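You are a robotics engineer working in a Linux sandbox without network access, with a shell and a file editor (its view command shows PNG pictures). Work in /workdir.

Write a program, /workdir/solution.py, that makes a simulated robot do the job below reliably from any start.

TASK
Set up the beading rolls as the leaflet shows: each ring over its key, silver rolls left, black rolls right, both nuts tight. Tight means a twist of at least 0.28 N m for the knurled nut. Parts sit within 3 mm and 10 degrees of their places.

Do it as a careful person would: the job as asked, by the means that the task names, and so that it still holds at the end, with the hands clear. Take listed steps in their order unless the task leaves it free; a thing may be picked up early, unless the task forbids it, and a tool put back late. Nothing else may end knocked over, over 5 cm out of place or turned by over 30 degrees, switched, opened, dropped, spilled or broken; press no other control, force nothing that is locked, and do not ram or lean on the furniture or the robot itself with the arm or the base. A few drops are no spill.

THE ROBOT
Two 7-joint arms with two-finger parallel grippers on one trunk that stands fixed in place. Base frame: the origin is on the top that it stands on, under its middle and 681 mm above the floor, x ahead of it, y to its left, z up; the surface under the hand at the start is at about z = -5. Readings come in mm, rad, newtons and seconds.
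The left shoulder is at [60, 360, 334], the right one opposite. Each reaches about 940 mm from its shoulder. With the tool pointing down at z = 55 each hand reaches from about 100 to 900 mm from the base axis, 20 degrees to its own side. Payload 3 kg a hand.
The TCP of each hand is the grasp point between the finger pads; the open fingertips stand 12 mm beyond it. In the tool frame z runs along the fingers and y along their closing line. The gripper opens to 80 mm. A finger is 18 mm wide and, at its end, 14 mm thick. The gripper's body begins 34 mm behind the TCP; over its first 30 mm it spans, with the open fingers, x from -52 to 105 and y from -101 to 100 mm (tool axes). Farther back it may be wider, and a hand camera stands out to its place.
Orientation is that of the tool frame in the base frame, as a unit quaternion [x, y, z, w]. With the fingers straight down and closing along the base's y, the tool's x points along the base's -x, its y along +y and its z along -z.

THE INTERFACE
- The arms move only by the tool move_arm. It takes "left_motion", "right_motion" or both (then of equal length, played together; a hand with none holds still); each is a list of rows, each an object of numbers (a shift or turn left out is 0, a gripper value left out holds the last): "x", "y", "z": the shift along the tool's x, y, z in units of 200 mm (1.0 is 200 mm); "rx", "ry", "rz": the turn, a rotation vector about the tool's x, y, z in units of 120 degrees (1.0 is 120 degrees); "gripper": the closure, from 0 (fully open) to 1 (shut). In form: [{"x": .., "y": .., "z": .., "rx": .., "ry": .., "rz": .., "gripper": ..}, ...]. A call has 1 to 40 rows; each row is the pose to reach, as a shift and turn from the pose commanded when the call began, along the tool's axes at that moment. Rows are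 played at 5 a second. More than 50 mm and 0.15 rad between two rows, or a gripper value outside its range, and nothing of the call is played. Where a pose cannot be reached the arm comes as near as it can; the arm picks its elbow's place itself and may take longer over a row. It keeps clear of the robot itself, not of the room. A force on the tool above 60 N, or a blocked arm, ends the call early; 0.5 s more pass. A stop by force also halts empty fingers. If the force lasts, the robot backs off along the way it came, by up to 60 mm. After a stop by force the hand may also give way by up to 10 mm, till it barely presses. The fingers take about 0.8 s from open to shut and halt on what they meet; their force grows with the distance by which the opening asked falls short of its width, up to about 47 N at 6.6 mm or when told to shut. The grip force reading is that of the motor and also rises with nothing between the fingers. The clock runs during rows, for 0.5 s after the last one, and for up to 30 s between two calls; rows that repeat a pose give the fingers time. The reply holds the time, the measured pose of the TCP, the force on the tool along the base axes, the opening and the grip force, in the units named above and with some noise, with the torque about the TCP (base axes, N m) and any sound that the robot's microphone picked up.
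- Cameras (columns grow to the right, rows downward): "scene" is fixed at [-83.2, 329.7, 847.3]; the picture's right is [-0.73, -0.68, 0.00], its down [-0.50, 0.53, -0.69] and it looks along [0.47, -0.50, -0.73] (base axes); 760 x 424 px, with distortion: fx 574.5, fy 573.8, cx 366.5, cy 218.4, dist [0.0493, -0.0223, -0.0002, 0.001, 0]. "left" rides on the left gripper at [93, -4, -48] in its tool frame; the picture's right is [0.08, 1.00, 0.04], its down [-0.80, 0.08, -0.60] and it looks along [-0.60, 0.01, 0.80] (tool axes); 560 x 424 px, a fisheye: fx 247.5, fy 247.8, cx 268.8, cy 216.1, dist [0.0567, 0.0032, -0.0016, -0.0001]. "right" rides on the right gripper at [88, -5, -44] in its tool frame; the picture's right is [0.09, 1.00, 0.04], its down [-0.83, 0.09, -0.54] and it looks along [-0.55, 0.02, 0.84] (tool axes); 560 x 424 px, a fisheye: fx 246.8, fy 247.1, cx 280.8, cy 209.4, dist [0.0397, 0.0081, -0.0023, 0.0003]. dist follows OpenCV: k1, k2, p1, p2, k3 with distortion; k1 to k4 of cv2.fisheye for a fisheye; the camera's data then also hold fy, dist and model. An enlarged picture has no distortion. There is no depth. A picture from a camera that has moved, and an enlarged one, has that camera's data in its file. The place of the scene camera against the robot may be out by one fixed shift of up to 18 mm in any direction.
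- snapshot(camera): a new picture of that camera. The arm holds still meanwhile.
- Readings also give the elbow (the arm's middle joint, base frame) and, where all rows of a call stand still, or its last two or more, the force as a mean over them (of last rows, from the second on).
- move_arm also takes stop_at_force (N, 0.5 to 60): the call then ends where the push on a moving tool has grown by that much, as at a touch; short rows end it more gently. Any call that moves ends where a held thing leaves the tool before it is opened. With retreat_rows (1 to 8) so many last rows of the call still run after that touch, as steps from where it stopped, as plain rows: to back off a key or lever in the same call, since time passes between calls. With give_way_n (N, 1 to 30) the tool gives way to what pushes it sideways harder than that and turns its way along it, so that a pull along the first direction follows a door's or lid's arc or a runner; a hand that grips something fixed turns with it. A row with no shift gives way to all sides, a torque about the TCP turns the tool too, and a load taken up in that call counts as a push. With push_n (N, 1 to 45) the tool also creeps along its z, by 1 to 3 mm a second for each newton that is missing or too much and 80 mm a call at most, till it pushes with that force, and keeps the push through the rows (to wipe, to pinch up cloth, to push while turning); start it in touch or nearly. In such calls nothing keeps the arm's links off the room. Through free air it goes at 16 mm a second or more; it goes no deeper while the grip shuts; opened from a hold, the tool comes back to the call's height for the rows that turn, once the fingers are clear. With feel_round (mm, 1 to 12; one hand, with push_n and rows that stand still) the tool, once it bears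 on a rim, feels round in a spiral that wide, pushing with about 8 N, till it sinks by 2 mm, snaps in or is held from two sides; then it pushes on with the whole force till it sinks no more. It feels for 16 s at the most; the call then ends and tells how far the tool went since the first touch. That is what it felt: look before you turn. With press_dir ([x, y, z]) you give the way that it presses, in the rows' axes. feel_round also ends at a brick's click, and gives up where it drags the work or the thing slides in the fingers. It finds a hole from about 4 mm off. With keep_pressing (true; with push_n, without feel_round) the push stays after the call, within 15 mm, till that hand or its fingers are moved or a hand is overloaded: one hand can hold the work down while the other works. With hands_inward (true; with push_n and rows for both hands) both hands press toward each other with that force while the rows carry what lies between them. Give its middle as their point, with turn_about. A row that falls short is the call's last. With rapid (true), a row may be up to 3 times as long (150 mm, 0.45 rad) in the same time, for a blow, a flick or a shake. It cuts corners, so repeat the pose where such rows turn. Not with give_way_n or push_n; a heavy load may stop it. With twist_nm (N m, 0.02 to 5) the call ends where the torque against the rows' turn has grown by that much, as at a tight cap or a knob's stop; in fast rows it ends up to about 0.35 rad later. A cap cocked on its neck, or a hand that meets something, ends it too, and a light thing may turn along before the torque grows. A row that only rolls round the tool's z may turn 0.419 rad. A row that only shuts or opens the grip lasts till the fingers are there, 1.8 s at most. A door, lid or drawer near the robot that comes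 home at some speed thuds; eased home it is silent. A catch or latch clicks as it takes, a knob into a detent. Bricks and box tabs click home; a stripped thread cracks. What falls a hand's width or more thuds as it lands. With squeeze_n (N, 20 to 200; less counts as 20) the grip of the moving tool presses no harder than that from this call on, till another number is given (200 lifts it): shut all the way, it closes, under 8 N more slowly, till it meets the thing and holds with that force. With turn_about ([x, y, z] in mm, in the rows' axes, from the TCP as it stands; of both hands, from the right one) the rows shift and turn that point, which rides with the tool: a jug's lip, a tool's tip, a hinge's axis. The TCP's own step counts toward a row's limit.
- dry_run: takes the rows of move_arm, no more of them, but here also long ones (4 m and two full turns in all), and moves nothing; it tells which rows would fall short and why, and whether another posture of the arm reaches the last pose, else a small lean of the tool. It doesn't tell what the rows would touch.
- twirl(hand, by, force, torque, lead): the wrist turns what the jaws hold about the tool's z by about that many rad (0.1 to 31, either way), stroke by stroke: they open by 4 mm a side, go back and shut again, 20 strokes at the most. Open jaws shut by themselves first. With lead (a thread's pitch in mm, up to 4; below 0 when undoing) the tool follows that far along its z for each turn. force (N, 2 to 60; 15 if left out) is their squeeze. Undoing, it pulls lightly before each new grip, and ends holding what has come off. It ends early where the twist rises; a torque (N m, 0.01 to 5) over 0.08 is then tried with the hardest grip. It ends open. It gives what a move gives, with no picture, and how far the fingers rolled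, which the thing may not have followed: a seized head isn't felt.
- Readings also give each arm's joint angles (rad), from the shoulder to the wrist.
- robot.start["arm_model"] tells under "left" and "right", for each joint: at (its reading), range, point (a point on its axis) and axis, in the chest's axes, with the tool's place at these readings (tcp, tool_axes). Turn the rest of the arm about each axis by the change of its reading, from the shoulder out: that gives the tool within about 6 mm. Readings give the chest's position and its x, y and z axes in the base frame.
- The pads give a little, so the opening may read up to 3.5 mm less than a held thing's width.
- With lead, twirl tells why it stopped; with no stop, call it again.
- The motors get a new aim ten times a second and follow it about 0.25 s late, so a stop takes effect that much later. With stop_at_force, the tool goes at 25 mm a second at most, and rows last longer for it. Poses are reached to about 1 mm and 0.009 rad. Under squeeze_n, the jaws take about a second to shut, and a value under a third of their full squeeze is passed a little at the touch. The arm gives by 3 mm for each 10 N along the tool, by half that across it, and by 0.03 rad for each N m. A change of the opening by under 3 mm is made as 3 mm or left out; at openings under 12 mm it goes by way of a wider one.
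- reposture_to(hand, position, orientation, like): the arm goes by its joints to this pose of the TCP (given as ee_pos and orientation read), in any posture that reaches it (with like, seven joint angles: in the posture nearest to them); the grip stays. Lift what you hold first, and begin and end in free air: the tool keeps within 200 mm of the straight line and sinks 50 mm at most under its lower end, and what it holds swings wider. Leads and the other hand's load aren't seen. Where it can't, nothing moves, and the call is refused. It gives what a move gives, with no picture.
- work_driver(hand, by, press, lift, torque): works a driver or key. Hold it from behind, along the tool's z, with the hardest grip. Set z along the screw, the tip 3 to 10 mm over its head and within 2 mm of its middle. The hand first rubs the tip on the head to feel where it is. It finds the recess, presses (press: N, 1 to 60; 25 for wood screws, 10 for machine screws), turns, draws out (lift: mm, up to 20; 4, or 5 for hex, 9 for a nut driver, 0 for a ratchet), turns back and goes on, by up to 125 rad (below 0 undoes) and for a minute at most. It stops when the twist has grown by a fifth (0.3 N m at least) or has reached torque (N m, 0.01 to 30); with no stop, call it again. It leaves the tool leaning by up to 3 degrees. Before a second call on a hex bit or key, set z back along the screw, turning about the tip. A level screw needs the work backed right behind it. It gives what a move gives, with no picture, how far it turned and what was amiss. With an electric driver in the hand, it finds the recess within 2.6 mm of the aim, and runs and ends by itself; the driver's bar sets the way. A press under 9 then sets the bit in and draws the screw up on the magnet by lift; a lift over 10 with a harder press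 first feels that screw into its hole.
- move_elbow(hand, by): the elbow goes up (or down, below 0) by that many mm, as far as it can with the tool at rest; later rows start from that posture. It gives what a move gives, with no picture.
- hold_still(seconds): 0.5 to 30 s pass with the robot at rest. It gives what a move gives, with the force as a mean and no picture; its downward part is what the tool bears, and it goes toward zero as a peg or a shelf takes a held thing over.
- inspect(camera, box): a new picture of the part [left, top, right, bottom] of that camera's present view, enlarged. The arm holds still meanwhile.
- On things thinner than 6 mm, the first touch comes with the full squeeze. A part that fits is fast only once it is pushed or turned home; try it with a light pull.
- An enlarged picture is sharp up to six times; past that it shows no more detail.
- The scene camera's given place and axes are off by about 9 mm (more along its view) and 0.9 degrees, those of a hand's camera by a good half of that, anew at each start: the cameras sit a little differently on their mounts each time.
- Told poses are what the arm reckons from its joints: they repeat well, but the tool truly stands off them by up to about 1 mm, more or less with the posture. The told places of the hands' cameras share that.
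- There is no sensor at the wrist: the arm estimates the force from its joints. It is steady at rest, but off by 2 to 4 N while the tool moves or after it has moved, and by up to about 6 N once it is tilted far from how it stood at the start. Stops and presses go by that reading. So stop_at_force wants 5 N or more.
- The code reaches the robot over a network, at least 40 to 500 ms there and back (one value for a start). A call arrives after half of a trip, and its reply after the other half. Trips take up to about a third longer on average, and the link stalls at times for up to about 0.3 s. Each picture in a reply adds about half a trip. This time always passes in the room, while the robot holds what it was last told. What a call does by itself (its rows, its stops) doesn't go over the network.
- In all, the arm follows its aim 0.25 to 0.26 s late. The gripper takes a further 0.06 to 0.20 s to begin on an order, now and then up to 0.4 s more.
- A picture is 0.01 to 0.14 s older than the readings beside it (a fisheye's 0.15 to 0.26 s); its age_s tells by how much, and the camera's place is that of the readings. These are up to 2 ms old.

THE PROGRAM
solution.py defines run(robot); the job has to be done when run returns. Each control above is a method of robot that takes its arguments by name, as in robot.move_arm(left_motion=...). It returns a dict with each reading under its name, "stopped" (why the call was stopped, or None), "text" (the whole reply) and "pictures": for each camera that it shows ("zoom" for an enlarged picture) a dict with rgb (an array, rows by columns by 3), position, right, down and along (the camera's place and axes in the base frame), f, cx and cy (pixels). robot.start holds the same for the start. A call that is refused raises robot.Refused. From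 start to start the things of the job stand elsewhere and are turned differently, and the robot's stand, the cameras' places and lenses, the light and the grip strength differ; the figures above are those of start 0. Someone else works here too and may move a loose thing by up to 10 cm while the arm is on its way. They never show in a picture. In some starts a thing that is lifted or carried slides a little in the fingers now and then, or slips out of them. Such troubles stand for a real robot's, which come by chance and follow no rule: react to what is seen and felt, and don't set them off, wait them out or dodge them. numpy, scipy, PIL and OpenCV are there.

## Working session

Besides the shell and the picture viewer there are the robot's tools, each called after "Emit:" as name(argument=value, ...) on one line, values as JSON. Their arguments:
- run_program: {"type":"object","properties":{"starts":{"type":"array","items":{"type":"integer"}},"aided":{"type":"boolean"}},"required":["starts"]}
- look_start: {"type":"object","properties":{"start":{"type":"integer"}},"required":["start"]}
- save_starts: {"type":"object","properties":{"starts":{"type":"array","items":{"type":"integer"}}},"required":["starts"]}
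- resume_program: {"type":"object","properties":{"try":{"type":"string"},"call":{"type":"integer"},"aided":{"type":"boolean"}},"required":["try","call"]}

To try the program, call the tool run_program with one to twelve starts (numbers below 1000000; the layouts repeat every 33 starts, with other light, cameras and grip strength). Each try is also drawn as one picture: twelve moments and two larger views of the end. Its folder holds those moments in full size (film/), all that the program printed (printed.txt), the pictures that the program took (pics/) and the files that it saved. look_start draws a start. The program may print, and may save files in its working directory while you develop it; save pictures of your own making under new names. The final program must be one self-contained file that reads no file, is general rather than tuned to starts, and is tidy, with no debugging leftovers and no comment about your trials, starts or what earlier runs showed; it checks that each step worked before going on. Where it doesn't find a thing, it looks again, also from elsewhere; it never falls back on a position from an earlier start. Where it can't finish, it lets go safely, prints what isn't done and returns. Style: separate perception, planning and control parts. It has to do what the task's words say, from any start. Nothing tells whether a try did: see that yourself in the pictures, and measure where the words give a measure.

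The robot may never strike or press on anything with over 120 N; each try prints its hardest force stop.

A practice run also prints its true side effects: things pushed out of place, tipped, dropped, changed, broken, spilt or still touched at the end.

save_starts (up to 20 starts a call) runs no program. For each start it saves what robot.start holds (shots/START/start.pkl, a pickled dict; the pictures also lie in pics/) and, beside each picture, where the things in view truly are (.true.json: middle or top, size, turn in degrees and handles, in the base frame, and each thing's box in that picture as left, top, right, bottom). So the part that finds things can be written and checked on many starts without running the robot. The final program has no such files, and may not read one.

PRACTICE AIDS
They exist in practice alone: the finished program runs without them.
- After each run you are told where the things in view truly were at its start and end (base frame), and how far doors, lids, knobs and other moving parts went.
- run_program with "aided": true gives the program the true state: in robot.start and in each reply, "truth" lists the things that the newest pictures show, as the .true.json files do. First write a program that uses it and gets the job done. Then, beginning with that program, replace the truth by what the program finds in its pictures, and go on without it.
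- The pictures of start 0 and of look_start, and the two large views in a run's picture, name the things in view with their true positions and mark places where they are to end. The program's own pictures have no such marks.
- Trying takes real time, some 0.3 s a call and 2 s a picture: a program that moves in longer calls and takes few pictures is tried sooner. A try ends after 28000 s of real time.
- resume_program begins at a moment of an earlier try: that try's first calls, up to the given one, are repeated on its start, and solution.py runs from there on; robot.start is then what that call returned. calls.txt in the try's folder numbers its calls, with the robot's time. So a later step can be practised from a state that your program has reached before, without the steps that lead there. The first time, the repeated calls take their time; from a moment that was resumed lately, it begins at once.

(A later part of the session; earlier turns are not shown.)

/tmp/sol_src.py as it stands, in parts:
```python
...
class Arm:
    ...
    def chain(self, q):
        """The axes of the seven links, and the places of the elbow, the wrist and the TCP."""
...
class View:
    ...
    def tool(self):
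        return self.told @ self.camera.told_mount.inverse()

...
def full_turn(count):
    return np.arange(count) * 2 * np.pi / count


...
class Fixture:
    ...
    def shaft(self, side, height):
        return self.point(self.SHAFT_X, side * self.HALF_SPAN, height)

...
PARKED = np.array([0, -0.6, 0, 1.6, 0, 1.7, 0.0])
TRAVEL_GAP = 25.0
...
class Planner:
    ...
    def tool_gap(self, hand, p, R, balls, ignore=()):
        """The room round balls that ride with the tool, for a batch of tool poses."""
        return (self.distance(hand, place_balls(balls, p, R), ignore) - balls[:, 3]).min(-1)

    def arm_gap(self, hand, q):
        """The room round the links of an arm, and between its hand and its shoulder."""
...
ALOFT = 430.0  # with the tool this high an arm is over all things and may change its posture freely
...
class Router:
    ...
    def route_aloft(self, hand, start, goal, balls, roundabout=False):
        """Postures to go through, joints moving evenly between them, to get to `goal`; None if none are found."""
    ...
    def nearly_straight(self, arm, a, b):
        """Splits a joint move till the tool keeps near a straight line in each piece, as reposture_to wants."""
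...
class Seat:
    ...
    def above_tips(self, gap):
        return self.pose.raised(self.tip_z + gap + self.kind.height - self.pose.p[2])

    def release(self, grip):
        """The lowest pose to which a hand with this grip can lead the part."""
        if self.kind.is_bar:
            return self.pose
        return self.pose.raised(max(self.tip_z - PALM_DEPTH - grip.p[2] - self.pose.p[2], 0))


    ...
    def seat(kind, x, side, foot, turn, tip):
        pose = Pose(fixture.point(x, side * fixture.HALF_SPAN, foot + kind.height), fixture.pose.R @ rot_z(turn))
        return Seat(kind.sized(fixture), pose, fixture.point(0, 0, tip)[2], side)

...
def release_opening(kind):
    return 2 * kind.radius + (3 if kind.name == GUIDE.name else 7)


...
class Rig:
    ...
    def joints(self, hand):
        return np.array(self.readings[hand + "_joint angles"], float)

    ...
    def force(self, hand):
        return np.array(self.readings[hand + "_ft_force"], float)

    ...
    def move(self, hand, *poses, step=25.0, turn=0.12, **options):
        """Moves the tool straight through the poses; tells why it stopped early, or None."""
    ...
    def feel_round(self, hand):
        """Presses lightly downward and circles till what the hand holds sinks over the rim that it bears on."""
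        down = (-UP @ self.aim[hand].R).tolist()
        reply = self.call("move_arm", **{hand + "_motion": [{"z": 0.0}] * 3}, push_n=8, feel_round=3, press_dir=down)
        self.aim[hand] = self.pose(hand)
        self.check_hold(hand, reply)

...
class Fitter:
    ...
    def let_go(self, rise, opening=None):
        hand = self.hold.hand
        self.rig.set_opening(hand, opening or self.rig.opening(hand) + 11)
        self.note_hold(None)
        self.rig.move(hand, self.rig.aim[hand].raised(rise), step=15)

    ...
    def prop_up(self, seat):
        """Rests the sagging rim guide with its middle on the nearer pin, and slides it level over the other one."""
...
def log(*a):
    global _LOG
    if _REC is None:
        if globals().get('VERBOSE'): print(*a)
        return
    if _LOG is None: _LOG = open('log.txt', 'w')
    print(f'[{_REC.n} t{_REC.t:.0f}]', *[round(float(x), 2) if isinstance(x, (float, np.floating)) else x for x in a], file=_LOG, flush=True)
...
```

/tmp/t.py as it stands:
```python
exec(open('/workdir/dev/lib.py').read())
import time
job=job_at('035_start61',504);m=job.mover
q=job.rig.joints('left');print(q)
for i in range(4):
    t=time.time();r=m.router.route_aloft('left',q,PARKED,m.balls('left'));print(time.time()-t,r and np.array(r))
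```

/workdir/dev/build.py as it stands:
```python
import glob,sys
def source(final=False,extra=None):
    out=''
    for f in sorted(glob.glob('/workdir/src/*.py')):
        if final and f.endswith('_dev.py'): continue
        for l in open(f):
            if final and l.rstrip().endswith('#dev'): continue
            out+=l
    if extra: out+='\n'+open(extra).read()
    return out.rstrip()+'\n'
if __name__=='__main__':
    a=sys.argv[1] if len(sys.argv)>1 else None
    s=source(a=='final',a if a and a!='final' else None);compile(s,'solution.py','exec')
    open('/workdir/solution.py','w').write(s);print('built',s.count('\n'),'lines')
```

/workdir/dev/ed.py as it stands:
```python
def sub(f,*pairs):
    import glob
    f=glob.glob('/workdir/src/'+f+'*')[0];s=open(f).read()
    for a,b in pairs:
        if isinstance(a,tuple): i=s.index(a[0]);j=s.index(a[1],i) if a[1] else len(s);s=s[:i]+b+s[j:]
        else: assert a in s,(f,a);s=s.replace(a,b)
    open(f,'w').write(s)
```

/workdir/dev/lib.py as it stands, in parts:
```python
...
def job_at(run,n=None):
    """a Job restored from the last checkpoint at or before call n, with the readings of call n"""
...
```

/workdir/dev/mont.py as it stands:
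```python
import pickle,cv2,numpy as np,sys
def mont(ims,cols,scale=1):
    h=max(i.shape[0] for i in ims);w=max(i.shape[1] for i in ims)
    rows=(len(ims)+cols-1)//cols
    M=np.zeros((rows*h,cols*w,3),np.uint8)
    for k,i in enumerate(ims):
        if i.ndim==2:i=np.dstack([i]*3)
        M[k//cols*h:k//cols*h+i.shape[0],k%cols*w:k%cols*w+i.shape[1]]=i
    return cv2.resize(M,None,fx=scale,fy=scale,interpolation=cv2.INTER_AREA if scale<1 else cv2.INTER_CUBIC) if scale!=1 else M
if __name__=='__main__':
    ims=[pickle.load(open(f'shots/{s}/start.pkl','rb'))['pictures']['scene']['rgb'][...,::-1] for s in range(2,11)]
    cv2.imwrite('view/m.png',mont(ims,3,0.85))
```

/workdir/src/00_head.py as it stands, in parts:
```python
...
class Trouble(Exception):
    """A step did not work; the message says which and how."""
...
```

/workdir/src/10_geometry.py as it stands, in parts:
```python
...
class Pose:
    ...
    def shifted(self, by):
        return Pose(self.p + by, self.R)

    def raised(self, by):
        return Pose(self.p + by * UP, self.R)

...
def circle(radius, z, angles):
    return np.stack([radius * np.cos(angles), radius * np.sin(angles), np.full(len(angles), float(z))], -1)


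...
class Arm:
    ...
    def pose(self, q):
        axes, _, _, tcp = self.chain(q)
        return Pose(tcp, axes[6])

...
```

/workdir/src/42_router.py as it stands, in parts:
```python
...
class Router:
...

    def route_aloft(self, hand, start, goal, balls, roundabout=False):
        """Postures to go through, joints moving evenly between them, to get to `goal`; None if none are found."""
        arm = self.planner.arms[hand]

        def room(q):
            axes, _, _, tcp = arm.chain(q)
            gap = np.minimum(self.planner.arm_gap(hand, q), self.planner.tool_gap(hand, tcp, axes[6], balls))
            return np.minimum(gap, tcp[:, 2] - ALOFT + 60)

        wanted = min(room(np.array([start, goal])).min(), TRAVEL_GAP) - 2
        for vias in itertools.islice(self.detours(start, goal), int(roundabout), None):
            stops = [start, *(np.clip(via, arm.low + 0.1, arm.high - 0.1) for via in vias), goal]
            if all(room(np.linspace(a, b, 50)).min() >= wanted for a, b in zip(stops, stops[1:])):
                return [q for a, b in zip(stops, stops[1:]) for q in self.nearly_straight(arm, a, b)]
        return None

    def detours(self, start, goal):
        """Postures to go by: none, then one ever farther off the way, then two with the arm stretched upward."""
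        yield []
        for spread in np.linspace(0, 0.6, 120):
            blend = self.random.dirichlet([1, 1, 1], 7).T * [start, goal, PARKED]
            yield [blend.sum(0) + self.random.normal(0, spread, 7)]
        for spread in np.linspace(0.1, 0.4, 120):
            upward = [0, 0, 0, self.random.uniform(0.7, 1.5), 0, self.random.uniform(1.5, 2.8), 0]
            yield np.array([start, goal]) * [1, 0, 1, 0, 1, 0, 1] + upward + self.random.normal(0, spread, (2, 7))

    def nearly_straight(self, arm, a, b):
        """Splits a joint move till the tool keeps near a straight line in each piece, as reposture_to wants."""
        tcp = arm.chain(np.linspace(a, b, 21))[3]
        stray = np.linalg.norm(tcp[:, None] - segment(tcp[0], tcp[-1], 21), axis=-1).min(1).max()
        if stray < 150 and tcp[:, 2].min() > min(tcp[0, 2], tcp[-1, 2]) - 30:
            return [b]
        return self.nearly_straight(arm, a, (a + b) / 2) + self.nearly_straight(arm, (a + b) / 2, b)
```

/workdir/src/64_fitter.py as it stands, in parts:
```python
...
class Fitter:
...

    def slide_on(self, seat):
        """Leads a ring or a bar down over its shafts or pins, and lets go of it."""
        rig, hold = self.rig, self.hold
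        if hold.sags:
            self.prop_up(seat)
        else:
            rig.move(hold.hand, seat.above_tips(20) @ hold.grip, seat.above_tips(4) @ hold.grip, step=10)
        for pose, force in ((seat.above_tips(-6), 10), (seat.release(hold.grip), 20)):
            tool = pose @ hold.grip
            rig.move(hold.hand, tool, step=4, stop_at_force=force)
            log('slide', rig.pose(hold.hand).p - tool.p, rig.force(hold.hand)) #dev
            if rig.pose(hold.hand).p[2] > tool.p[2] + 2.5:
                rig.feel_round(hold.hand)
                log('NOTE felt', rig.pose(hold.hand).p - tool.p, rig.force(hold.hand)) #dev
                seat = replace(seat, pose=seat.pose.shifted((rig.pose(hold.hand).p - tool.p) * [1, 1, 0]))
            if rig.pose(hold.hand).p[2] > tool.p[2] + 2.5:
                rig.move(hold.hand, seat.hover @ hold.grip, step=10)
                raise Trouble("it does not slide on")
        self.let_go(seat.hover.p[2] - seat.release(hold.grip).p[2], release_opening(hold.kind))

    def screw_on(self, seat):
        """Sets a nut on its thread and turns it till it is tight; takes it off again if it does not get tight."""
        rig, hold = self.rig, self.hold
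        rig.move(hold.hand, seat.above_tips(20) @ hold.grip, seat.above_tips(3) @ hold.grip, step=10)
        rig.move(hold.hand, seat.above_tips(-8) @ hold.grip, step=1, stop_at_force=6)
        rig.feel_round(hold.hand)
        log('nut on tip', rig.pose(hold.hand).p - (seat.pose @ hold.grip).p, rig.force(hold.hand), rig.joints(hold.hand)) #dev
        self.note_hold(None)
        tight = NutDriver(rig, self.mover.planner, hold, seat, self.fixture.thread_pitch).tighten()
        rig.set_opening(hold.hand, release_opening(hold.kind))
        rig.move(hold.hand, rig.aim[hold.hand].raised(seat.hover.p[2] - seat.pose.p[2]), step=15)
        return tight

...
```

```bash
cd /workdir && cat > /tmp/t2.py <<'X'
exec(open('/workdir/dev/lib.py').read())
job=job_at('035_start61',504);m=job.mover;pl=m.planner;arm=pl.arms['left']
q=job.rig.joints('left');print(arm.low,arm.high,arm.shoulder, job.room.walls)
balls=m.balls('left')
def room(q):
    axes,_,_,tcp=arm.chain(q)
    return np.c_[pl.arm_gap('left',q),pl.tool_gap('left',tcp,axes[6],balls),tcp]
up=np.array([0,0,0,.8,0,2.2,0])
st=[q,q*[1,0,1,0,1,0,1]+up,up,PARKED]
for a,b in zip(st,st[1:]): print(room(np.linspace(a,b,10)).round())
X
python3 /tmp/t2.py
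```

```text
[-2.86 -1.73 -2.86  0.65 -2.86 -0.58 -3.65] [2.86 1.73 2.86 3.04 2.86 3.12 2.08] [ 60. 360. 334.] [(array([ 0.97, -0.26,  0.04]), np.float64(798.1723091917127)), (array([ 0.98, -0.17,  0.04]), np.float64(765.7661420722517)), (array([ 1.  , -0.09,  0.04]), np.float64(728.6720855204915)), (array([1.  , 0.  , 0.04]), np.float64(688.0)), (array([1.  , 0.09, 0.04]), np.float64(730.4639711234952)), (array([0.98, 0.17, 0.04]), np.float64(775.4904400215997)), (array([0.97, 0.26, 0.04]), np.float64(814.7367280782739)), (array([-0.26, -0.97,  0.04]), np.float64(568.7869740538312)), (array([-0.17, -0.98,  0.04]), np.float64(579.5383599749405)), (array([-0.09, -1.  ,  0.04]), np.float64(587.0191623329204)), (array([ 0.  , -1.  ,  0.04]), np.float64(592.0)), (array([ 0.09, -1.  ,  0.04]), np.float64(641.4043458074591)), (array([ 0.17, -0.98,  0.04]), np.float64(687.8948228391051)), (array([ 0.26, -0.97,  0.04]), np.float64(730.2900581978041))]
[[ 103.   70.  393. -311.  440.]
 [  65.   27.  389. -290.  488.]
 [  40.   -2.  380. -266.  535.]
 [  37.   -5.  367. -239.  581.]
 [  56.   13.  350. -209.  624.]
 [  81.    3.  329. -177.  666.]
 [  64.   10.  303. -143.  704.]
 [  29.   45.  274. -106.  738.]
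 [   2.   78.  242.  -68.  768.]
 [  -1.   85.  206.  -28.  794.]]
[[  -1.   85.  206.  -28.  794.]
 [  32.  -52.  -23.  -46.  792.]
 [ 141.   80. -228.   61.  790.]
 [ 200.  274. -344.  261.  789.]
 [ 248.  438. -335.  492.  787.]
 [ 265.  450. -203.  683.  786.]
 [ 265.  449.   10.  774.  785.]
 [ 265.  302.  239.  736.  785.]
 [ 234.  180.  412.  583.  784.]
 [ 194.  127.  477.  360.  784.]]
[[194. 127. 477. 360. 784.]
 [208. 136. 469. 360. 788.]
 [223. 146. 461. 360. 791.]
 [219. 157. 452. 360. 792.]
 [214. 168. 443. 360. 791.]
 [211. 179. 434. 360. 790.]
 [209. 191. 425. 360. 786.]
 [209. 203. 415. 360. 782.]
 [209. 215. 406. 360. 776.]
 [209. 227. 396. 360. 769.]]
```

```bash
cd /workdir && cat > /tmp/e.py <<'X'
exec(open('/workdir/dev/ed.py').read())
sub('42',(('''    def route_aloft(''','''    def nearly_straight'''),'''    def route_aloft(self, hand, start, goal, balls, roundabout=False):
        """Postures to go through, joints moving evenly between them, to get to `goal`; None if none are found.

        Paths grow from both ends through postures at random, ever farther off the direct way, till two meet.
        """
        arm = self.planner.arms[hand]

        def room(q):
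            axes, _, _, tcp = arm.chain(q)
            gap = np.minimum(self.planner.arm_gap(hand, q), self.planner.tool_gap(hand, tcp, axes[6], balls))
            return np.minimum(gap, tcp[:, 2] - ALOFT + 60).min()

        def extended(paths, via):
            nearest = sorted(paths[1:], key=lambda path: np.linalg.norm(path[-1] - via))[:2]
            return next((path + [via] for path in paths[:1] + nearest if room(np.linspace(path[-1], via, 50)) >= wanted), None)

        wanted = min(room(np.array([start, goal])), TRAVEL_GAP) - 2
        outward, inward, via = [[start]], [[goal]], goal
        for attempt in range(int(roundabout), 600):
            if attempt:
                blend = self.random.dirichlet([0.7, 0.7, 0.7], 7).T * [start, goal, PARKED]
                via = np.clip(blend.sum(0) + self.random.normal(0, min(attempt / 150, 0.8), 7), arm.low + 0.1, arm.high - 0.1)
            there, back = (extended(outward, via), extended(inward, via)) if room(via[None]) >= wanted else (None, None)
            if there and back:
                stops = there + back[-2::-1] if attempt else there
                return [q for a, b in zip(stops, stops[1:]) for q in self.nearly_straight(arm, a, b)]
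            outward += [there] if there else []
            inward += [back] if back else []
        return None

'''))
X
python3 /tmp/e.py; python3 /tmp/t.py
```

```text
[-2.69 -0.66 -2.2   1.19 -0.36  1.23 -2.71]
9.925194501876831 None
9.29992151260376 None
11.058942556381226 [[-2.76 -1.14 -1.5   0.89 -0.62  2.6  -0.64]
 [-2.76 -1.23 -0.45  1.14  0.22  2.55 -0.85]
 [-2.76 -1.33  0.6   1.39  1.06  2.5  -1.06]
 [ 0.   -0.6   0.    1.6   0.    1.7   0.  ]]
12.876100063323975 None
```

```bash
cd /workdir && cat > /tmp/e.py <<'X'
exec(open('/workdir/dev/ed.py').read())
sub('42',(('''    def route_aloft(''','''    def nearly_straight'''),'''    def route_aloft(self, hand, start, goal, balls, roundabout=False):
        """Postures to go through, joints moving evenly between them, to get to `goal`; None if none are found.

        Paths grow from both ends toward postures at random, ever farther off the direct way, till two of them meet.
        """
        arm = self.planner.arms[hand]

        def room(q):
            axes, _, _, tcp = arm.chain(q)
            gap = np.minimum(self.planner.arm_gap(hand, q), self.planner.tool_gap(hand, tcp, axes[6], balls))
            return np.minimum(gap, tcp[:, 2] - ALOFT + 60)

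        def free_share(a, b):
            return np.cumprod(room(np.linspace(a, b, 50)) >= wanted).mean()

        def grow(paths, via):
            path = min(paths, key=lambda each: np.linalg.norm((each[-1] - via)[:4]) + 0.2 * len(each))
            share = free_share(path[-1], via)
            if share > 0.25:
                paths.append(path + [via if share == 1 else path[-1] + (share - 0.1) * (via - path[-1])])
            return share == 1

        def shortened(stops):
            while len(stops) > 1:
                leap = next(k for k in range(len(stops) - 1, 0, -1) if k == 1 or free_share(stops[0], stops[k]) == 1)
                yield from self.nearly_straight(arm, stops[0], stops[leap])
                stops = stops[leap:]

        wanted = min(room(np.array([start, goal])).min(), TRAVEL_GAP) - 2
        if not roundabout and free_share(start, goal) == 1:
            return self.nearly_straight(arm, start, goal)
        outward, inward = [[start]], [[goal]]
        for spread in np.minimum(np.arange(1, 800) / 100, 1):
            blend = self.random.dirichlet([1, 1, 1], 7).T * [start, goal, PARKED]
            via = np.clip(blend.sum(0) + self.random.normal(0, spread, 7), arm.low + 0.1, arm.high - 0.1)
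            if grow(outward, via) & grow(inward, via):
                return [*shortened(outward[-1]), *shortened(inward[-1][::-1])]
        return None

'''))
X
python3 /tmp/e.py; sed -i 's/range(4)/range(8)/; s/r and np.array(r)/r and len(r)/' /tmp/t.py; python3 /tmp/t.py
```

```text
[-2.69 -0.66 -2.2   1.19 -0.36  1.23 -2.71]
17.510318756103516 7
7.671675205230713 6
18.143410682678223 None
18.38496422767639 None
6.909367561340332 7
18.31181764602661 None
6.701054334640503 6
17.11020302772522 6
```

```bash
cd /workdir && sed -i 's/504/494/; s/range(8)/range(4)/' /tmp/t.py; python3 /tmp/t.py
cat > /tmp/e.py <<'X'
exec(open('/workdir/dev/ed.py').read())
sub('64',(('''    def slide_on(''','''    def screw_on'''),'''    def lead_down(self, tool, force):
        """Lowers the held part to a tool pose; returns how far aside it had to go, or None if it stays caught.

        A bar that catches is felt into its place. A ring is tried a little to each side instead, since pressing
        on it would run the palm onto the shaft.
        """
        rig, hand, is_bar = self.rig, self.hold.hand, self.hold.kind.is_bar
        for aside in [np.zeros(3), *circle(1.2, 0, [] if is_bar else full_turn(4))]:
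            start = tool.shifted(aside).raised(rig.aim[hand].p[2] - tool.p[2] + np.linalg.norm(aside))
            rig.move(hand, start, tool.shifted(aside), step=4, stop_at_force=force)
            log('slide', rig.pose(hand).p - tool.p, rig.force(hand)) #dev
            if is_bar and rig.pose(hand).p[2] > tool.p[2] + 2.5:
                rig.feel_round(hand)
                aside = (rig.pose(hand).p - tool.p) * [1, 1, 0]
                log('NOTE felt', rig.pose(hand).p - tool.p, rig.force(hand)) #dev
            if rig.pose(hand).p[2] < tool.p[2] + 2.5:
                return aside
            log('NOTE caught') #dev
        return None

    def slide_on(self, seat):
        """Leads a ring or a bar down over its shafts or pins, and lets go of it. A ring slides the rest of the way."""
        rig, hold = self.rig, self.hold
        if hold.sags:
            self.prop_up(seat)
        else:
            rig.move(hold.hand, seat.above_tips(20) @ hold.grip, seat.above_tips(4) @ hold.grip, step=10)
        aside = self.lead_down(seat.above_tips(-6) @ hold.grip, 10)
        if aside is not None:
            aside = self.lead_down(seat.release(hold.grip).shifted(aside) @ hold.grip, 20)
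        threaded = not hold.kind.is_bar and rig.pose(hold.hand).p[2] < (seat.above_tips(-20) @ hold.grip).p[2]
        if aside is None and not threaded:
            rig.move(hold.hand, seat.hover @ hold.grip, step=10)
            raise Trouble("it does not slide on")
        self.let_go((seat.hover @ hold.grip).p[2] - rig.aim[hold.hand].p[2], release_opening(hold.kind))

'''))
X
python3 /tmp/e.py; sed -n 1,45p src/00_head.py; sed -n 1,40p src/10_geometry.py
```

```text
[-2.44  1.2  -2.75  2.61  0.16  1.69 -0.5 ]
3.045383930206299 5
2.5161256790161133 5
1.9536397457122803 6
2.1812736988067627 6
"""Sets up the beading roll set: keyed rings, bridge, nuts and rim guide, in the leaflet's order.

The file has five parts: geometry, perception, planning, control and the job itself.
Lengths are in mm, angles in rad and places in the base frame unless a name says otherwise.
"""
import itertools
from contextlib import suppress
from dataclasses import dataclass, field, replace

import cv2
import numpy as np
from scipy import ndimage
from scipy.optimize import least_squares
from scipy.spatial.transform import Rotation

HANDS = ("left", "right")
DEG = np.pi / 180
UP = np.array([0.0, 0.0, 1.0])


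class Trouble(Exception):
    """A step did not work; the message says which and how."""


class Blocked(Trouble):
    """An arm cannot get where it is to go."""


class Lost(Trouble):
    """A part is not where it was thought to be."""


class Slipped(Lost):
    """A held part has left the fingers."""


class Hopeless(Exception):
    """The job cannot go on; the message says why."""


def other_hand(hand):
    return HANDS[hand == "left"]

# ======================================================================================
# Geometry
# ======================================================================================

def unit(v):
    v = np.asarray(v, float)
    return v / np.maximum(np.linalg.norm(v, axis=-1, keepdims=True), 1e-12)


def wrap(angle, period=2 * np.pi):
    return (angle + period / 2) % period - period / 2


def rot_y(angle):
    c, s = np.cos(angle), np.sin(angle)
    m = np.zeros(np.shape(angle) + (3, 3))
    m[..., 0, 0], m[..., 0, 2], m[..., 2, 0], m[..., 2, 2], m[..., 1, 1] = c, s, -s, c, 1
    return m


def rot_z(angle):
    c, s = np.cos(angle), np.sin(angle)
    m = np.zeros(np.shape(angle) + (3, 3))
    m[..., 0, 0], m[..., 0, 1], m[..., 1, 0], m[..., 1, 1], m[..., 2, 2] = c, -s, s, c, 1
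    return m


def from_rotvec(v):
    return Rotation.from_rotvec(np.reshape(v, (-1, 3))).as_matrix().reshape(np.shape(v) + (3,))


def to_rotvec(m):
    return Rotation.from_matrix(m).as_rotvec()


def tool_axes(yaw, pitch=0.0):
    """Fingers down, camera facing along `yaw`; a positive pitch swings the camera over the fingers."""
    return rot_z(yaw) @ rot_y(np.pi + pitch)
```

```bash
cd /workdir; python3 dev/build.py && python3 -c "import ast;ast.parse(open('solution.py').read())" && df -h . | tail -1; du -sh runs
```

```text
built 3011 lines
/dev/vda        252G  5.1G   77G   7% /
3.6G	runs
```

Emit:
run_program(starts=[30,31,84,90,74,65,50,43])

```text
start 30: the program ran to its end; ended at 1040 s after 445 calls; force stops 0; side effects: none; picture: runs/036_start30/film.png
truly, at the start (base frame, mm): long spacer middle [476.0, 420.0, 12.0], turned -62.0 degrees; triple ridged roll middle [457.0, 340.0, 12.0], turned 46.0 degrees; short spacer middle [281.0, -362.0, 7.0], turned -171.0 degrees; twin ridged roll middle [199.0, 214.0, 14.0], turned -66.0 degrees; brass bush middle [388.0, -117.0, 7.0], turned 149.0 degrees; long spacer middle [218.0, 92.0, 12.0], turned -105.0 degrees; triple grooved roll middle [397.0, 229.0, 12.0], turned -121.0 degrees; short spacer middle [547.0, -272.0, 7.0], turned -61.0 degrees; twin grooved roll middle [143.0, -123.0, 14.0], turned 135.0 degrees; brass bush middle [292.0, -191.0, 7.0], turned 108.0 degrees; steady bridge middle [440.0, -217.0, 7.0], turned -170.0 degrees; rim guide middle [272.0, 418.0, 14.0], turned -2.0 degrees; knurled nut middle [448.0, 94.0, 8.0], turned 19.0 degrees; knurled nut middle [79.0, -197.0, 8.0], turned 26.0 degrees; leaflet middle [639.0, 79.0, 146.0], turned -98.0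 degrees; cup lid middle [369.0, 556.0, 13.0], turned 87.0 degrees
truly, at the end (base frame, mm): long spacer middle [337.0, 76.0, 35.0], turned -91.0 degrees; triple ridged roll middle [337.0, 77.0, 62.0], turned -92.0 degrees; short spacer middle [336.0, -1.0, 83.0], turned -92.0 degrees; twin ridged roll middle [337.0, 77.0, 107.0], turned -91.0 degrees; brass bush middle [336.0, -1.0, 131.0], turned -92.0 degrees; long spacer middle [336.0, 0.0, 35.0], turned -90.0 degrees; triple grooved roll middle [336.0, 0.0, 62.0], turned -92.0 degrees; short spacer middle [337.0, 77.0, 83.0], turned -91.0 degrees; twin grooved roll middle [336.0, -1.0, 107.0], turned -91.0 degrees; brass bush middle [337.0, 77.0, 131.0], turned -91.0 degrees; steady bridge middle [337.0, 38.0, 147.0], turned 89.0 degrees; rim guide middle [277.0, 39.0, 37.0], turned -91.0 degrees; knurled nut middle [337.0, 77.0, 165.0], turned -60.0 degrees; knurled nut middle [336.0, 0.0, 165.0], turned -66.0 degrees; leaflet middle [639.0, 79.0, 146.0], turned -98.0 degrees
The roll set is assembled.

start 31: the program ran to its end; ended at 1266 s after 431 calls; force stops 0; side effects: none; picture: runs/036_start31/film.png
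truly, at the start (base frame, mm): long spacer middle [218.0, 221.0, 4.0], turned -18.0 degrees; triple ridged roll middle [447.0, -107.0, 4.0], turned 143.0 degrees; short spacer middle [305.0, 56.0, -1.0], turned -113.0 degrees; twin ridged roll middle [219.0, 36.0, 6.0], turned -10.0 degrees; brass bush middle [539.0, -420.0, -1.0], turned 54.0 degrees; long spacer middle [532.0, -528.0, 4.0], turned -102.0 degrees; triple grooved roll middle [351.0, 288.0, 4.0], turned 37.0 degrees; short spacer middle [412.0, -50.0, -1.0], turned -176.0 degrees; twin grooved roll middle [266.0, -303.0, 6.0], turned 43.0 degrees; brass bush middle [383.0, -300.0, -1.0], turned 10.0 degrees; steady bridge middle [312.0, -496.0, -1.0], turned 17.0 degrees; rim guide middle [347.0, 176.0, 6.0], turned -64.0 degrees; knurled nut middle [481.0, -241.0, 0.0], turned -165.0 degrees; knurled nut middle [419.0, -429.0, 0.0], turned 175.0 degrees; deionised water jug middle [540.0, 291.0, 130.0], turned -126.0 degrees; leaflet middle [611.0, -156.0, 127.0], turned -86.0 degrees
truly, at the end (base frame, mm): long spacer middle [336.0, -198.0, 27.0], turned -84.0 degrees; triple ridged roll middle [328.0, -122.0, 54.0], turned -88.0 degrees; short spacer middle [328.0, -121.0, 76.0], turned -85.0 degrees; twin ridged roll middle [328.0, -121.0, 100.0], turned -85.0 degrees; brass bush middle [336.0, -197.0, 124.0], turned -84.0 degrees; long spacer middle [329.0, -122.0, 27.0], turned -84.0 degrees; triple grooved roll middle [335.0, -198.0, 54.0], turned -86.0 degrees; short spacer middle [335.0, -198.0, 76.0], turned -85.0 degrees; twin grooved roll middle [335.0, -198.0, 100.0], turned -84.0 degrees; brass bush middle [328.0, -122.0, 124.0], turned -85.0 degrees; steady bridge middle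 [331.0, -160.0, 140.0], turned 95.0 degrees; rim guide middle [273.0, -165.0, 29.0], turned 95.0 degrees; knurled nut middle [336.0, -198.0, 158.0], turned -177.0 degrees; knurled nut middle [328.0, -122.0, 158.0], turned 37.0 degrees
The roll set is assembled.

start 84: the program ran to its end; ended at 1092 s after 460 calls; force stops 0; side effects: none; picture: runs/036_start84/film.png
truly, at the start (base frame, mm): long spacer middle [148.0, -29.0, 13.0], turned -103.0 degrees; triple ridged roll middle [225.0, -160.0, 13.0], turned 1.0 degrees; short spacer middle [524.0, 122.0, 8.0], turned -178.0 degrees; twin ridged roll middle [181.0, 32.0, 15.0], turned -136.0 degrees; brass bush middle [407.0, 192.0, 8.0], turned -66.0 degrees; long spacer middle [433.0, -21.0, 13.0], turned 177.0 degrees; triple grooved roll middle [325.0, -218.0, 13.0], turned -2.0 degrees; short spacer middle [452.0, -234.0, 8.0], turned -53.0 degrees; twin grooved roll middle [187.0, -353.0, 15.0], turned -159.0 degrees; brass bush middle [442.0, 87.0, 8.0], turned 141.0 degrees; steady bridge middle [570.0, -373.0, 8.0], turned 137.0 degrees; rim guide middle [417.0, 312.0, 15.0], turned 37.0 degrees; knurled nut middle [306.0, -328.0, 9.0], turned -131.0 degrees; knurled nut middle [565.0, 230.0, 9.0], turned -98.0 degrees; leaflet middle [650.0, -52.0, 136.0], turned -94.0 degrees; spray bottle middle [661.0, -601.0, 144.0], turned -87.0 degrees
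truly, at the end (base frame, mm): long spacer middle [349.0, -23.0, 35.0], turned -94.0 degrees; triple ridged roll middle [349.0, -23.0, 61.0], turned -93.0 degrees; short spacer middle [343.0, -103.0, 82.0], turned -94.0 degrees; twin ridged roll middle [349.0, -23.0, 106.0], turned -94.0 degrees; brass bush middle [350.0, -23.0, 129.0], turned -94.0 degrees; long spacer middle [344.0, -103.0, 35.0], turned -94.0 degrees; triple grooved roll middle [343.0, -103.0, 61.0], turned -97.0 degrees; short spacer middle [350.0, -23.0, 82.0], turned -95.0 degrees; twin grooved roll middle [343.0, -103.0, 106.0], turned -94.0 degrees; brass bush middle [344.0, -103.0, 129.0], turned -95.0 degrees; steady bridge middle [348.0, -62.0, 145.0], turned -94.0 degrees; rim guide middle [285.0, -58.0, 37.0], turned -95.0 degrees; knurled nut middle [350.0, -23.0, 162.0], turned 30.0 degrees; knurled nut middle [344.0, -103.0, 162.0], turned -81.0 degrees
The roll set is assembled.

start 90: the program ran to its end; ended at 1472 s after 672 calls; force stops 0; side effects: none; picture: runs/036_start90/film.png
truly, at the start (base frame, mm): long spacer middle [85.0, -151.0, 10.0], turned -25.0 degrees; triple ridged roll middle [358.0, -231.0, 10.0], turned 65.0 degrees; short spacer middle [231.0, -664.0, 5.0], turned 16.0 degrees; twin ridged roll middle [264.0, -271.0, 12.0], turned -119.0 degrees; brass bush middle [423.0, -335.0, 5.0], turned 1.0 degrees; long spacer middle [351.0, -418.0, 10.0], turned -125.0 degrees; triple grooved roll middle [208.0, -61.0, 10.0], turned -156.0 degrees; short spacer middle [239.0, -754.0, 5.0], turned -8.0 degrees; twin grooved roll middle [77.0, -557.0, 12.0], turned -120.0 degrees; brass bush middle [391.0, -687.0, 5.0], turned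 -85.0 degrees; steady bridge middle [322.0, -622.0, 5.0], turned -124.0 degrees; rim guide middle [258.0, -141.0, 12.0], turned 17.0 degrees; knurled nut middle [442.0, -127.0, 6.0], turned 87.0 degrees; knurled nut middle [116.0, -677.0, 6.0], turned -144.0 degrees; leaflet middle [547.0, -443.0, 132.0], turned -96.0 degrees; cup lid middle [436.0, 19.0, 9.0], turned 63.0 degrees
truly, at the end (base frame, mm): long spacer middle [273.0, -407.0, 33.0], turned -95.0 degrees; triple ridged roll middle [272.0, -407.0, 60.0], turned -94.0 degrees; short spacer middle [265.0, -481.0, 81.0], turned -95.0 degrees; twin ridged roll middle [272.0, -407.0, 105.0], turned -96.0 degrees; brass bush middle [266.0, -481.0, 129.0], turned -95.0 degrees; long spacer middle [265.0, -481.0, 33.0], turned -94.0 degrees; triple grooved roll middle [265.0, -481.0, 60.0], turned -92.0 degrees; short spacer middle [272.0, -407.0, 81.0], turned -95.0 degrees; twin grooved roll middle [265.0, -481.0, 105.0], turned -95.0 degrees; brass bush middle [273.0, -407.0, 129.0], turned -95.0 degrees; steady bridge middle [269.0, -444.0, 146.0], turned -96.0 degrees; rim guide middle [212.0, -439.0, 35.0], turned -95.0 degrees; knurled nut middle [273.0, -407.0, 163.0], turned 68.0 degrees; knurled nut middle [266.0, -481.0, 163.0], turned -123.0 degrees
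The roll set is assembled.

start 74: the program ran to its end; ended at 1120 s after 440 calls; force stops 0; side effects: none; picture: runs/036_start74/film.png
truly, at the start (base frame, mm): long spacer middle [309.0, -264.0, 12.0], turned -78.0 degrees; triple ridged roll middle [227.0, -284.0, 12.0], turned 6.0 degrees; short spacer middle [288.0, -606.0, 7.0], turned -32.0 degrees; twin ridged roll middle [162.0, -650.0, 14.0], turned 71.0 degrees; brass bush middle [371.0, -146.0, 7.0], turned -19.0 degrees; long spacer middle [445.0, -402.0, 12.0], turned 64.0 degrees; triple grooved roll middle [258.0, -125.0, 12.0], turned 5.0 degrees; short spacer middle [557.0, -120.0, 7.0], turned -72.0 degrees; twin grooved roll middle [260.0, -704.0, 14.0], turned 95.0 degrees; brass bush middle [474.0, -841.0, 7.0], turned -41.0 degrees; steady bridge middle [185.0, -813.0, 7.0], turned 146.0 degrees; rim guide middle [159.0, -192.0, 13.0], turned -179.0 degrees; knurled nut middle [458.0, -159.0, 8.0], turned 22.0 degrees; knurled nut middle [397.0, -645.0, 8.0], turned 61.0 degrees; cup lid middle [462.0, 147.0, 12.0], turned 138.0 degrees; leaflet middle [620.0, -441.0, 127.0], turned -88.0 degrees
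truly, at the end (base frame, mm): long spacer middle [347.0, -489.0, 33.0], turned -88.0 degrees; triple ridged roll middle [343.0, -413.0, 58.0], turned -88.0 degrees; twin ridged roll middle [344.0, -413.0, 101.0], turned -88.0 degrees; brass bush middle [346.0, -490.0, 124.0], turned -88.0 degrees; long spacer middle [344.0, -413.0, 33.0], turned -88.0 degrees; triple grooved roll middle [346.0, -489.0, 58.0], turned -87.0 degrees; short spacer middle [344.0, -413.0, 79.0], turned -89.0 degrees; twin grooved roll middle [346.0, -490.0, 101.0], turned -89.0 degrees; brass bush middle [344.0, -413.0, 124.0], turned -88.0 degrees; steady bridge middle [345.0, -451.0, 140.0], turned 92.0 degrees; rim guide middle [286.0, -453.0, 35.0], turned 92.0 degrees; knurled nut middle [344.0, -413.0, 156.0], turned -32.0 degrees; knurled nut middle [347.0, -489.0, 156.0], turned 120.0 degrees
The roll set is assembled.

start 65: the program ran to its end; ended at 1451 s after 534 calls; force stops 0; side effects: none; picture: runs/036_start65/film.png
truly, at the start (base frame, mm): long spacer middle [403.0, 24.0, 3.0], turned -64.0 degrees; triple ridged roll middle [463.0, 99.0, 3.0], turned -7.0 degrees; short spacer middle [77.0, -235.0, -1.0], turned 63.0 degrees; twin ridged roll middle [170.0, -626.0, 5.0], turned 157.0 degrees; brass bush middle [374.0, -397.0, -1.0], turned -59.0 degrees; long spacer middle [360.0, -318.0, 3.0], turned -47.0 degrees; triple grooved roll middle [179.0, -230.0, 3.0], turned 45.0 degrees; short spacer middle [267.0, -540.0, -1.0], turned 163.0 degrees; twin grooved roll middle [227.0, -351.0, 5.0], turned 143.0 degrees; brass bush middle [387.0, -70.0, -1.0], turned 50.0 degrees; steady bridge middle [400.0, -550.0, -1.0], turned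 103.0 degrees; rim guide middle [248.0, 120.0, 5.0], turned 114.0 degrees; knurled nut middle [266.0, -15.0, 0.0], turned -160.0 degrees; knurled nut middle [109.0, 64.0, 0.0], turned 71.0 degrees; spray bottle middle [599.0, 141.0, 121.0], turned -116.0 degrees; leaflet middle [544.0, -237.0, 109.0], turned -95.0 degrees
truly, at the end (base frame, mm): long spacer middle [288.0, -180.0, 24.0], turned -94.0 degrees; triple ridged roll middle [288.0, -180.0, 49.0], turned -92.0 degrees; twin ridged roll middle [288.0, -180.0, 91.0], turned -95.0 degrees; brass bush middle [283.0, -250.0, 113.0], turned -95.0 degrees; long spacer middle [282.0, -250.0, 24.0], turned -96.0 degrees; triple grooved roll middle [282.0, -250.0, 49.0], turned -94.0 degrees; short spacer middle [289.0, -180.0, 69.0], turned -96.0 degrees; twin grooved roll middle [282.0, -250.0, 91.0], turned -95.0 degrees; brass bush middle [288.0, -180.0, 113.0], turned -93.0 degrees; steady bridge middle [285.0, -216.0, 128.0], turned -95.0 degrees; rim guide middle [231.0, -210.0, 26.0], turned -95.0 degrees; knurled nut middle [288.0, -180.0, 144.0], turned 80.0 degrees; knurled nut middle [282.0, -250.0, 144.0], turned -107.0 degrees
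The roll set is assembled.

start 50: the program ran to its end; ended at 1219 s after 461 calls; force stops 0; side effects: none; picture: runs/036_start50/film.png
truly, at the start (base frame, mm): long spacer middle [292.0, -170.0, 5.0], turned 125.0 degrees; triple ridged roll middle [393.0, -12.0, 5.0], turned 67.0 degrees; short spacer middle [202.0, -85.0, 0.0], turned -135.0 degrees; twin ridged roll middle [413.0, 357.0, 7.0], turned -165.0 degrees; brass bush middle [341.0, 233.0, 0.0], turned 95.0 degrees; long spacer middle [376.0, -131.0, 5.0], turned 96.0 degrees; triple grooved roll middle [227.0, 300.0, 5.0], turned -51.0 degrees; short spacer middle [212.0, 63.0, 0.0], turned -114.0 degrees; twin grooved roll middle [42.0, -134.0, 7.0], turned 38.0 degrees; brass bush middle [184.0, -241.0, 0.0], turned 110.0 degrees; steady bridge middle [483.0, -371.0, 0.0], turned -151.0 degrees; rim guide middle [515.0, 314.0, 7.0], turned -63.0 degrees; knurled nut middle [308.0, 182.0, 1.0], turned -129.0 degrees; knurled nut middle [207.0, 134.0, 1.0], turned 139.0 degrees; leaflet middle [588.0, -41.0, 124.0], turned -93.0 degrees; cup lid middle [502.0, 499.0, 5.0], turned 96.0 degrees
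truly, at the end (base frame, mm): long spacer middle [308.0, 56.0, 26.0], turned -94.0 degrees; triple ridged roll middle [308.0, 57.0, 51.0], turned -92.0 degrees; short spacer middle [308.0, 56.0, 71.0], turned -92.0 degrees; twin ridged roll middle [308.0, 56.0, 92.0], turned -95.0 degrees; brass bush middle [308.0, 56.0, 114.0], turned -94.0 degrees; long spacer middle [303.0, -17.0, 26.0], turned -92.0 degrees; triple grooved roll middle [303.0, -17.0, 51.0], turned -93.0 degrees; short spacer middle [303.0, -17.0, 71.0], turned -98.0 degrees; twin grooved roll middle [303.0, -17.0, 92.0], turned -94.0 degrees; brass bush middle [303.0, -17.0, 114.0], turned -95.0 degrees; steady bridge middle [306.0, 20.0, 130.0], turned -94.0 degrees; rim guide middle [249.0, 24.0, 28.0], turned 86.0 degrees; knurled nut middle [304.0, -17.0, 146.0], turned -111.0 degrees; knurled nut middle [308.0, 56.0, 146.0], turned 48.0 degrees
The roll set is assembled.

start 43: the program ran to its end; ended at 1135 s after 405 calls; force stops 0; side effects: none; picture: runs/036_start43/film.png
truly, at the start (base frame, mm): long spacer middle [341.0, 48.0, 9.0], turned -157.0 degrees; triple ridged roll middle [447.0, -132.0, 9.0], turned -140.0 degrees; short spacer middle [215.0, -390.0, 4.0], turned -65.0 degrees; twin ridged roll middle [414.0, 14.0, 10.0], turned -102.0 degrees; brass bush middle [261.0, -24.0, 4.0], turned -104.0 degrees; long spacer middle [287.0, -451.0, 9.0], turned -26.0 degrees; triple grooved roll middle [376.0, 118.0, 9.0], turned 159.0 degrees; short spacer middle [397.0, -349.0, 4.0], turned -10.0 degrees; twin grooved roll middle [189.0, -169.0, 10.0], turned 79.0 degrees; brass bush middle [446.0, -306.0, 4.0], turned -174.0 degrees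; steady bridge middle [371.0, -616.0, 4.0], turned -35.0 degrees; rim guide middle [310.0, 211.0, 10.0], turned -114.0 degrees; knurled nut middle [433.0, -402.0, 5.0], turned -36.0 degrees; knurled nut middle [181.0, 53.0, 5.0], turned 127.0 degrees; leaflet middle [612.0, -207.0, 128.0], turned -92.0 degrees
truly, at the end (base frame, mm): long spacer middle [322.0, -155.0, 28.0], turned -91.0 degrees; triple ridged roll middle [322.0, -155.0, 51.0], turned -90.0 degrees; twin ridged roll middle [322.0, -155.0, 90.0], turned -89.0 degrees; brass bush middle [322.0, -155.0, 110.0], turned -90.0 degrees; triple grooved roll middle [322.0, -220.0, 51.0], turned -89.0 degrees; short spacer middle [322.0, -155.0, 70.0], turned -91.0 degrees; twin grooved roll middle [322.0, -220.0, 90.0], turned -90.0 degrees; brass bush middle [322.0, -220.0, 110.0], turned -91.0 degrees; steady bridge middle [322.0, -188.0, 124.0], turned 90.0 degrees; rim guide middle [272.0, -188.0, 30.0], turned 90.0 degrees; knurled nut middle [322.0, -220.0, 139.0], turned 152.0 degrees; knurled nut middle [322.0, -155.0, 139.0], turned -43.0 degrees
The roll set is assembled.
```

```bash
cd /workdir; cp -r src /tmp/src_036; python3 dev/sum.py 036 | cut -c1-220 | head -70
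```

```text
036_start30 t1040 The roll set is assembled.
     |LefKnuNut: STOP 'stopped in row 3 (left hand): it sank and bears again, or i@349, STOP 'stopped in row 3 (left hand): the torque grew by the amount@355 |RigKnuNut: STOP 'stopped in row 3 (left hand): the torque gre
036_start31 t1266 The roll set is assembled.
     |RigTriGroRol: NOTE take back@178 |LefKnuNut: STOP 'stopped in row 13 (right hand): the torque grew by the amou@358 |RigKnuNut: STOP 'stopped in row 3 (right hand): the torque grew by the amoun@403
036_start43 t1134 The roll set is assembled.
     |LefKnuNut: STOP 'stopped in row 5 (left hand): the torque grew by the amount@342 |RigKnuNut: STOP 'stopped in row 3 (right hand): it sank and bears again, or @367, STOP 'stopped in row 5 (right hand): the torque gr
036_start50 t1219 The roll set is assembled.
     |LefLonSpa: it is not where it was seen@98 |LefTriRidRol: it does not stand as it seem@149 |RigTriGroRol: it does not stand as it seem@180 |RigBraBus: blk@337 |LefKnuNut: STOP 'stopped in row 3 (right hand): it sank
036_start65 t1451 The roll set is assembled.
     |LefLonSpa: it does not stand as it seem@80 |RigLonSpa: it does not come to stand up@120 |LefShoSpa: it does not stand as it seem@196 |SteBri: NOTE felt [ -0.33  -1.19 -24.31] [-0.4  @417 |RigKnuNut: STOP 'stopped i
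036_start74 t1120 The roll set is assembled.
     |LefLonSpa: it is not where it was seen@102 |LefTriRidRol: NOTE take back@164 |LefKnuNut: the part slipped out of the @345, NOTE examined knurled nut [ 458.55 -163.@365, STOP 'stopped in row 3 (right hand): it sank 
036_start84 t1091 The roll set is assembled.
     |RigTwiGroRol: it has turned in the fingers@265, it does not come to stand up@272, NOTE examined twin grooved roll [ 417.47@295 |LefKnuNut: STOP 'stopped in row 3 (left hand): it sank and bears again, or i@396, STOP
036_start90 t1472 The roll set is assembled.
     |RigLonSpa: it is not where it was seen@128, NOTE take back@170 |RigTriGroRol: NOTE take back@221 |LefKnuNut: STOP 'stopped in row 3 (right hand): it sank and bears again, or @429, STOP 'stopped in row 18 (right han
```

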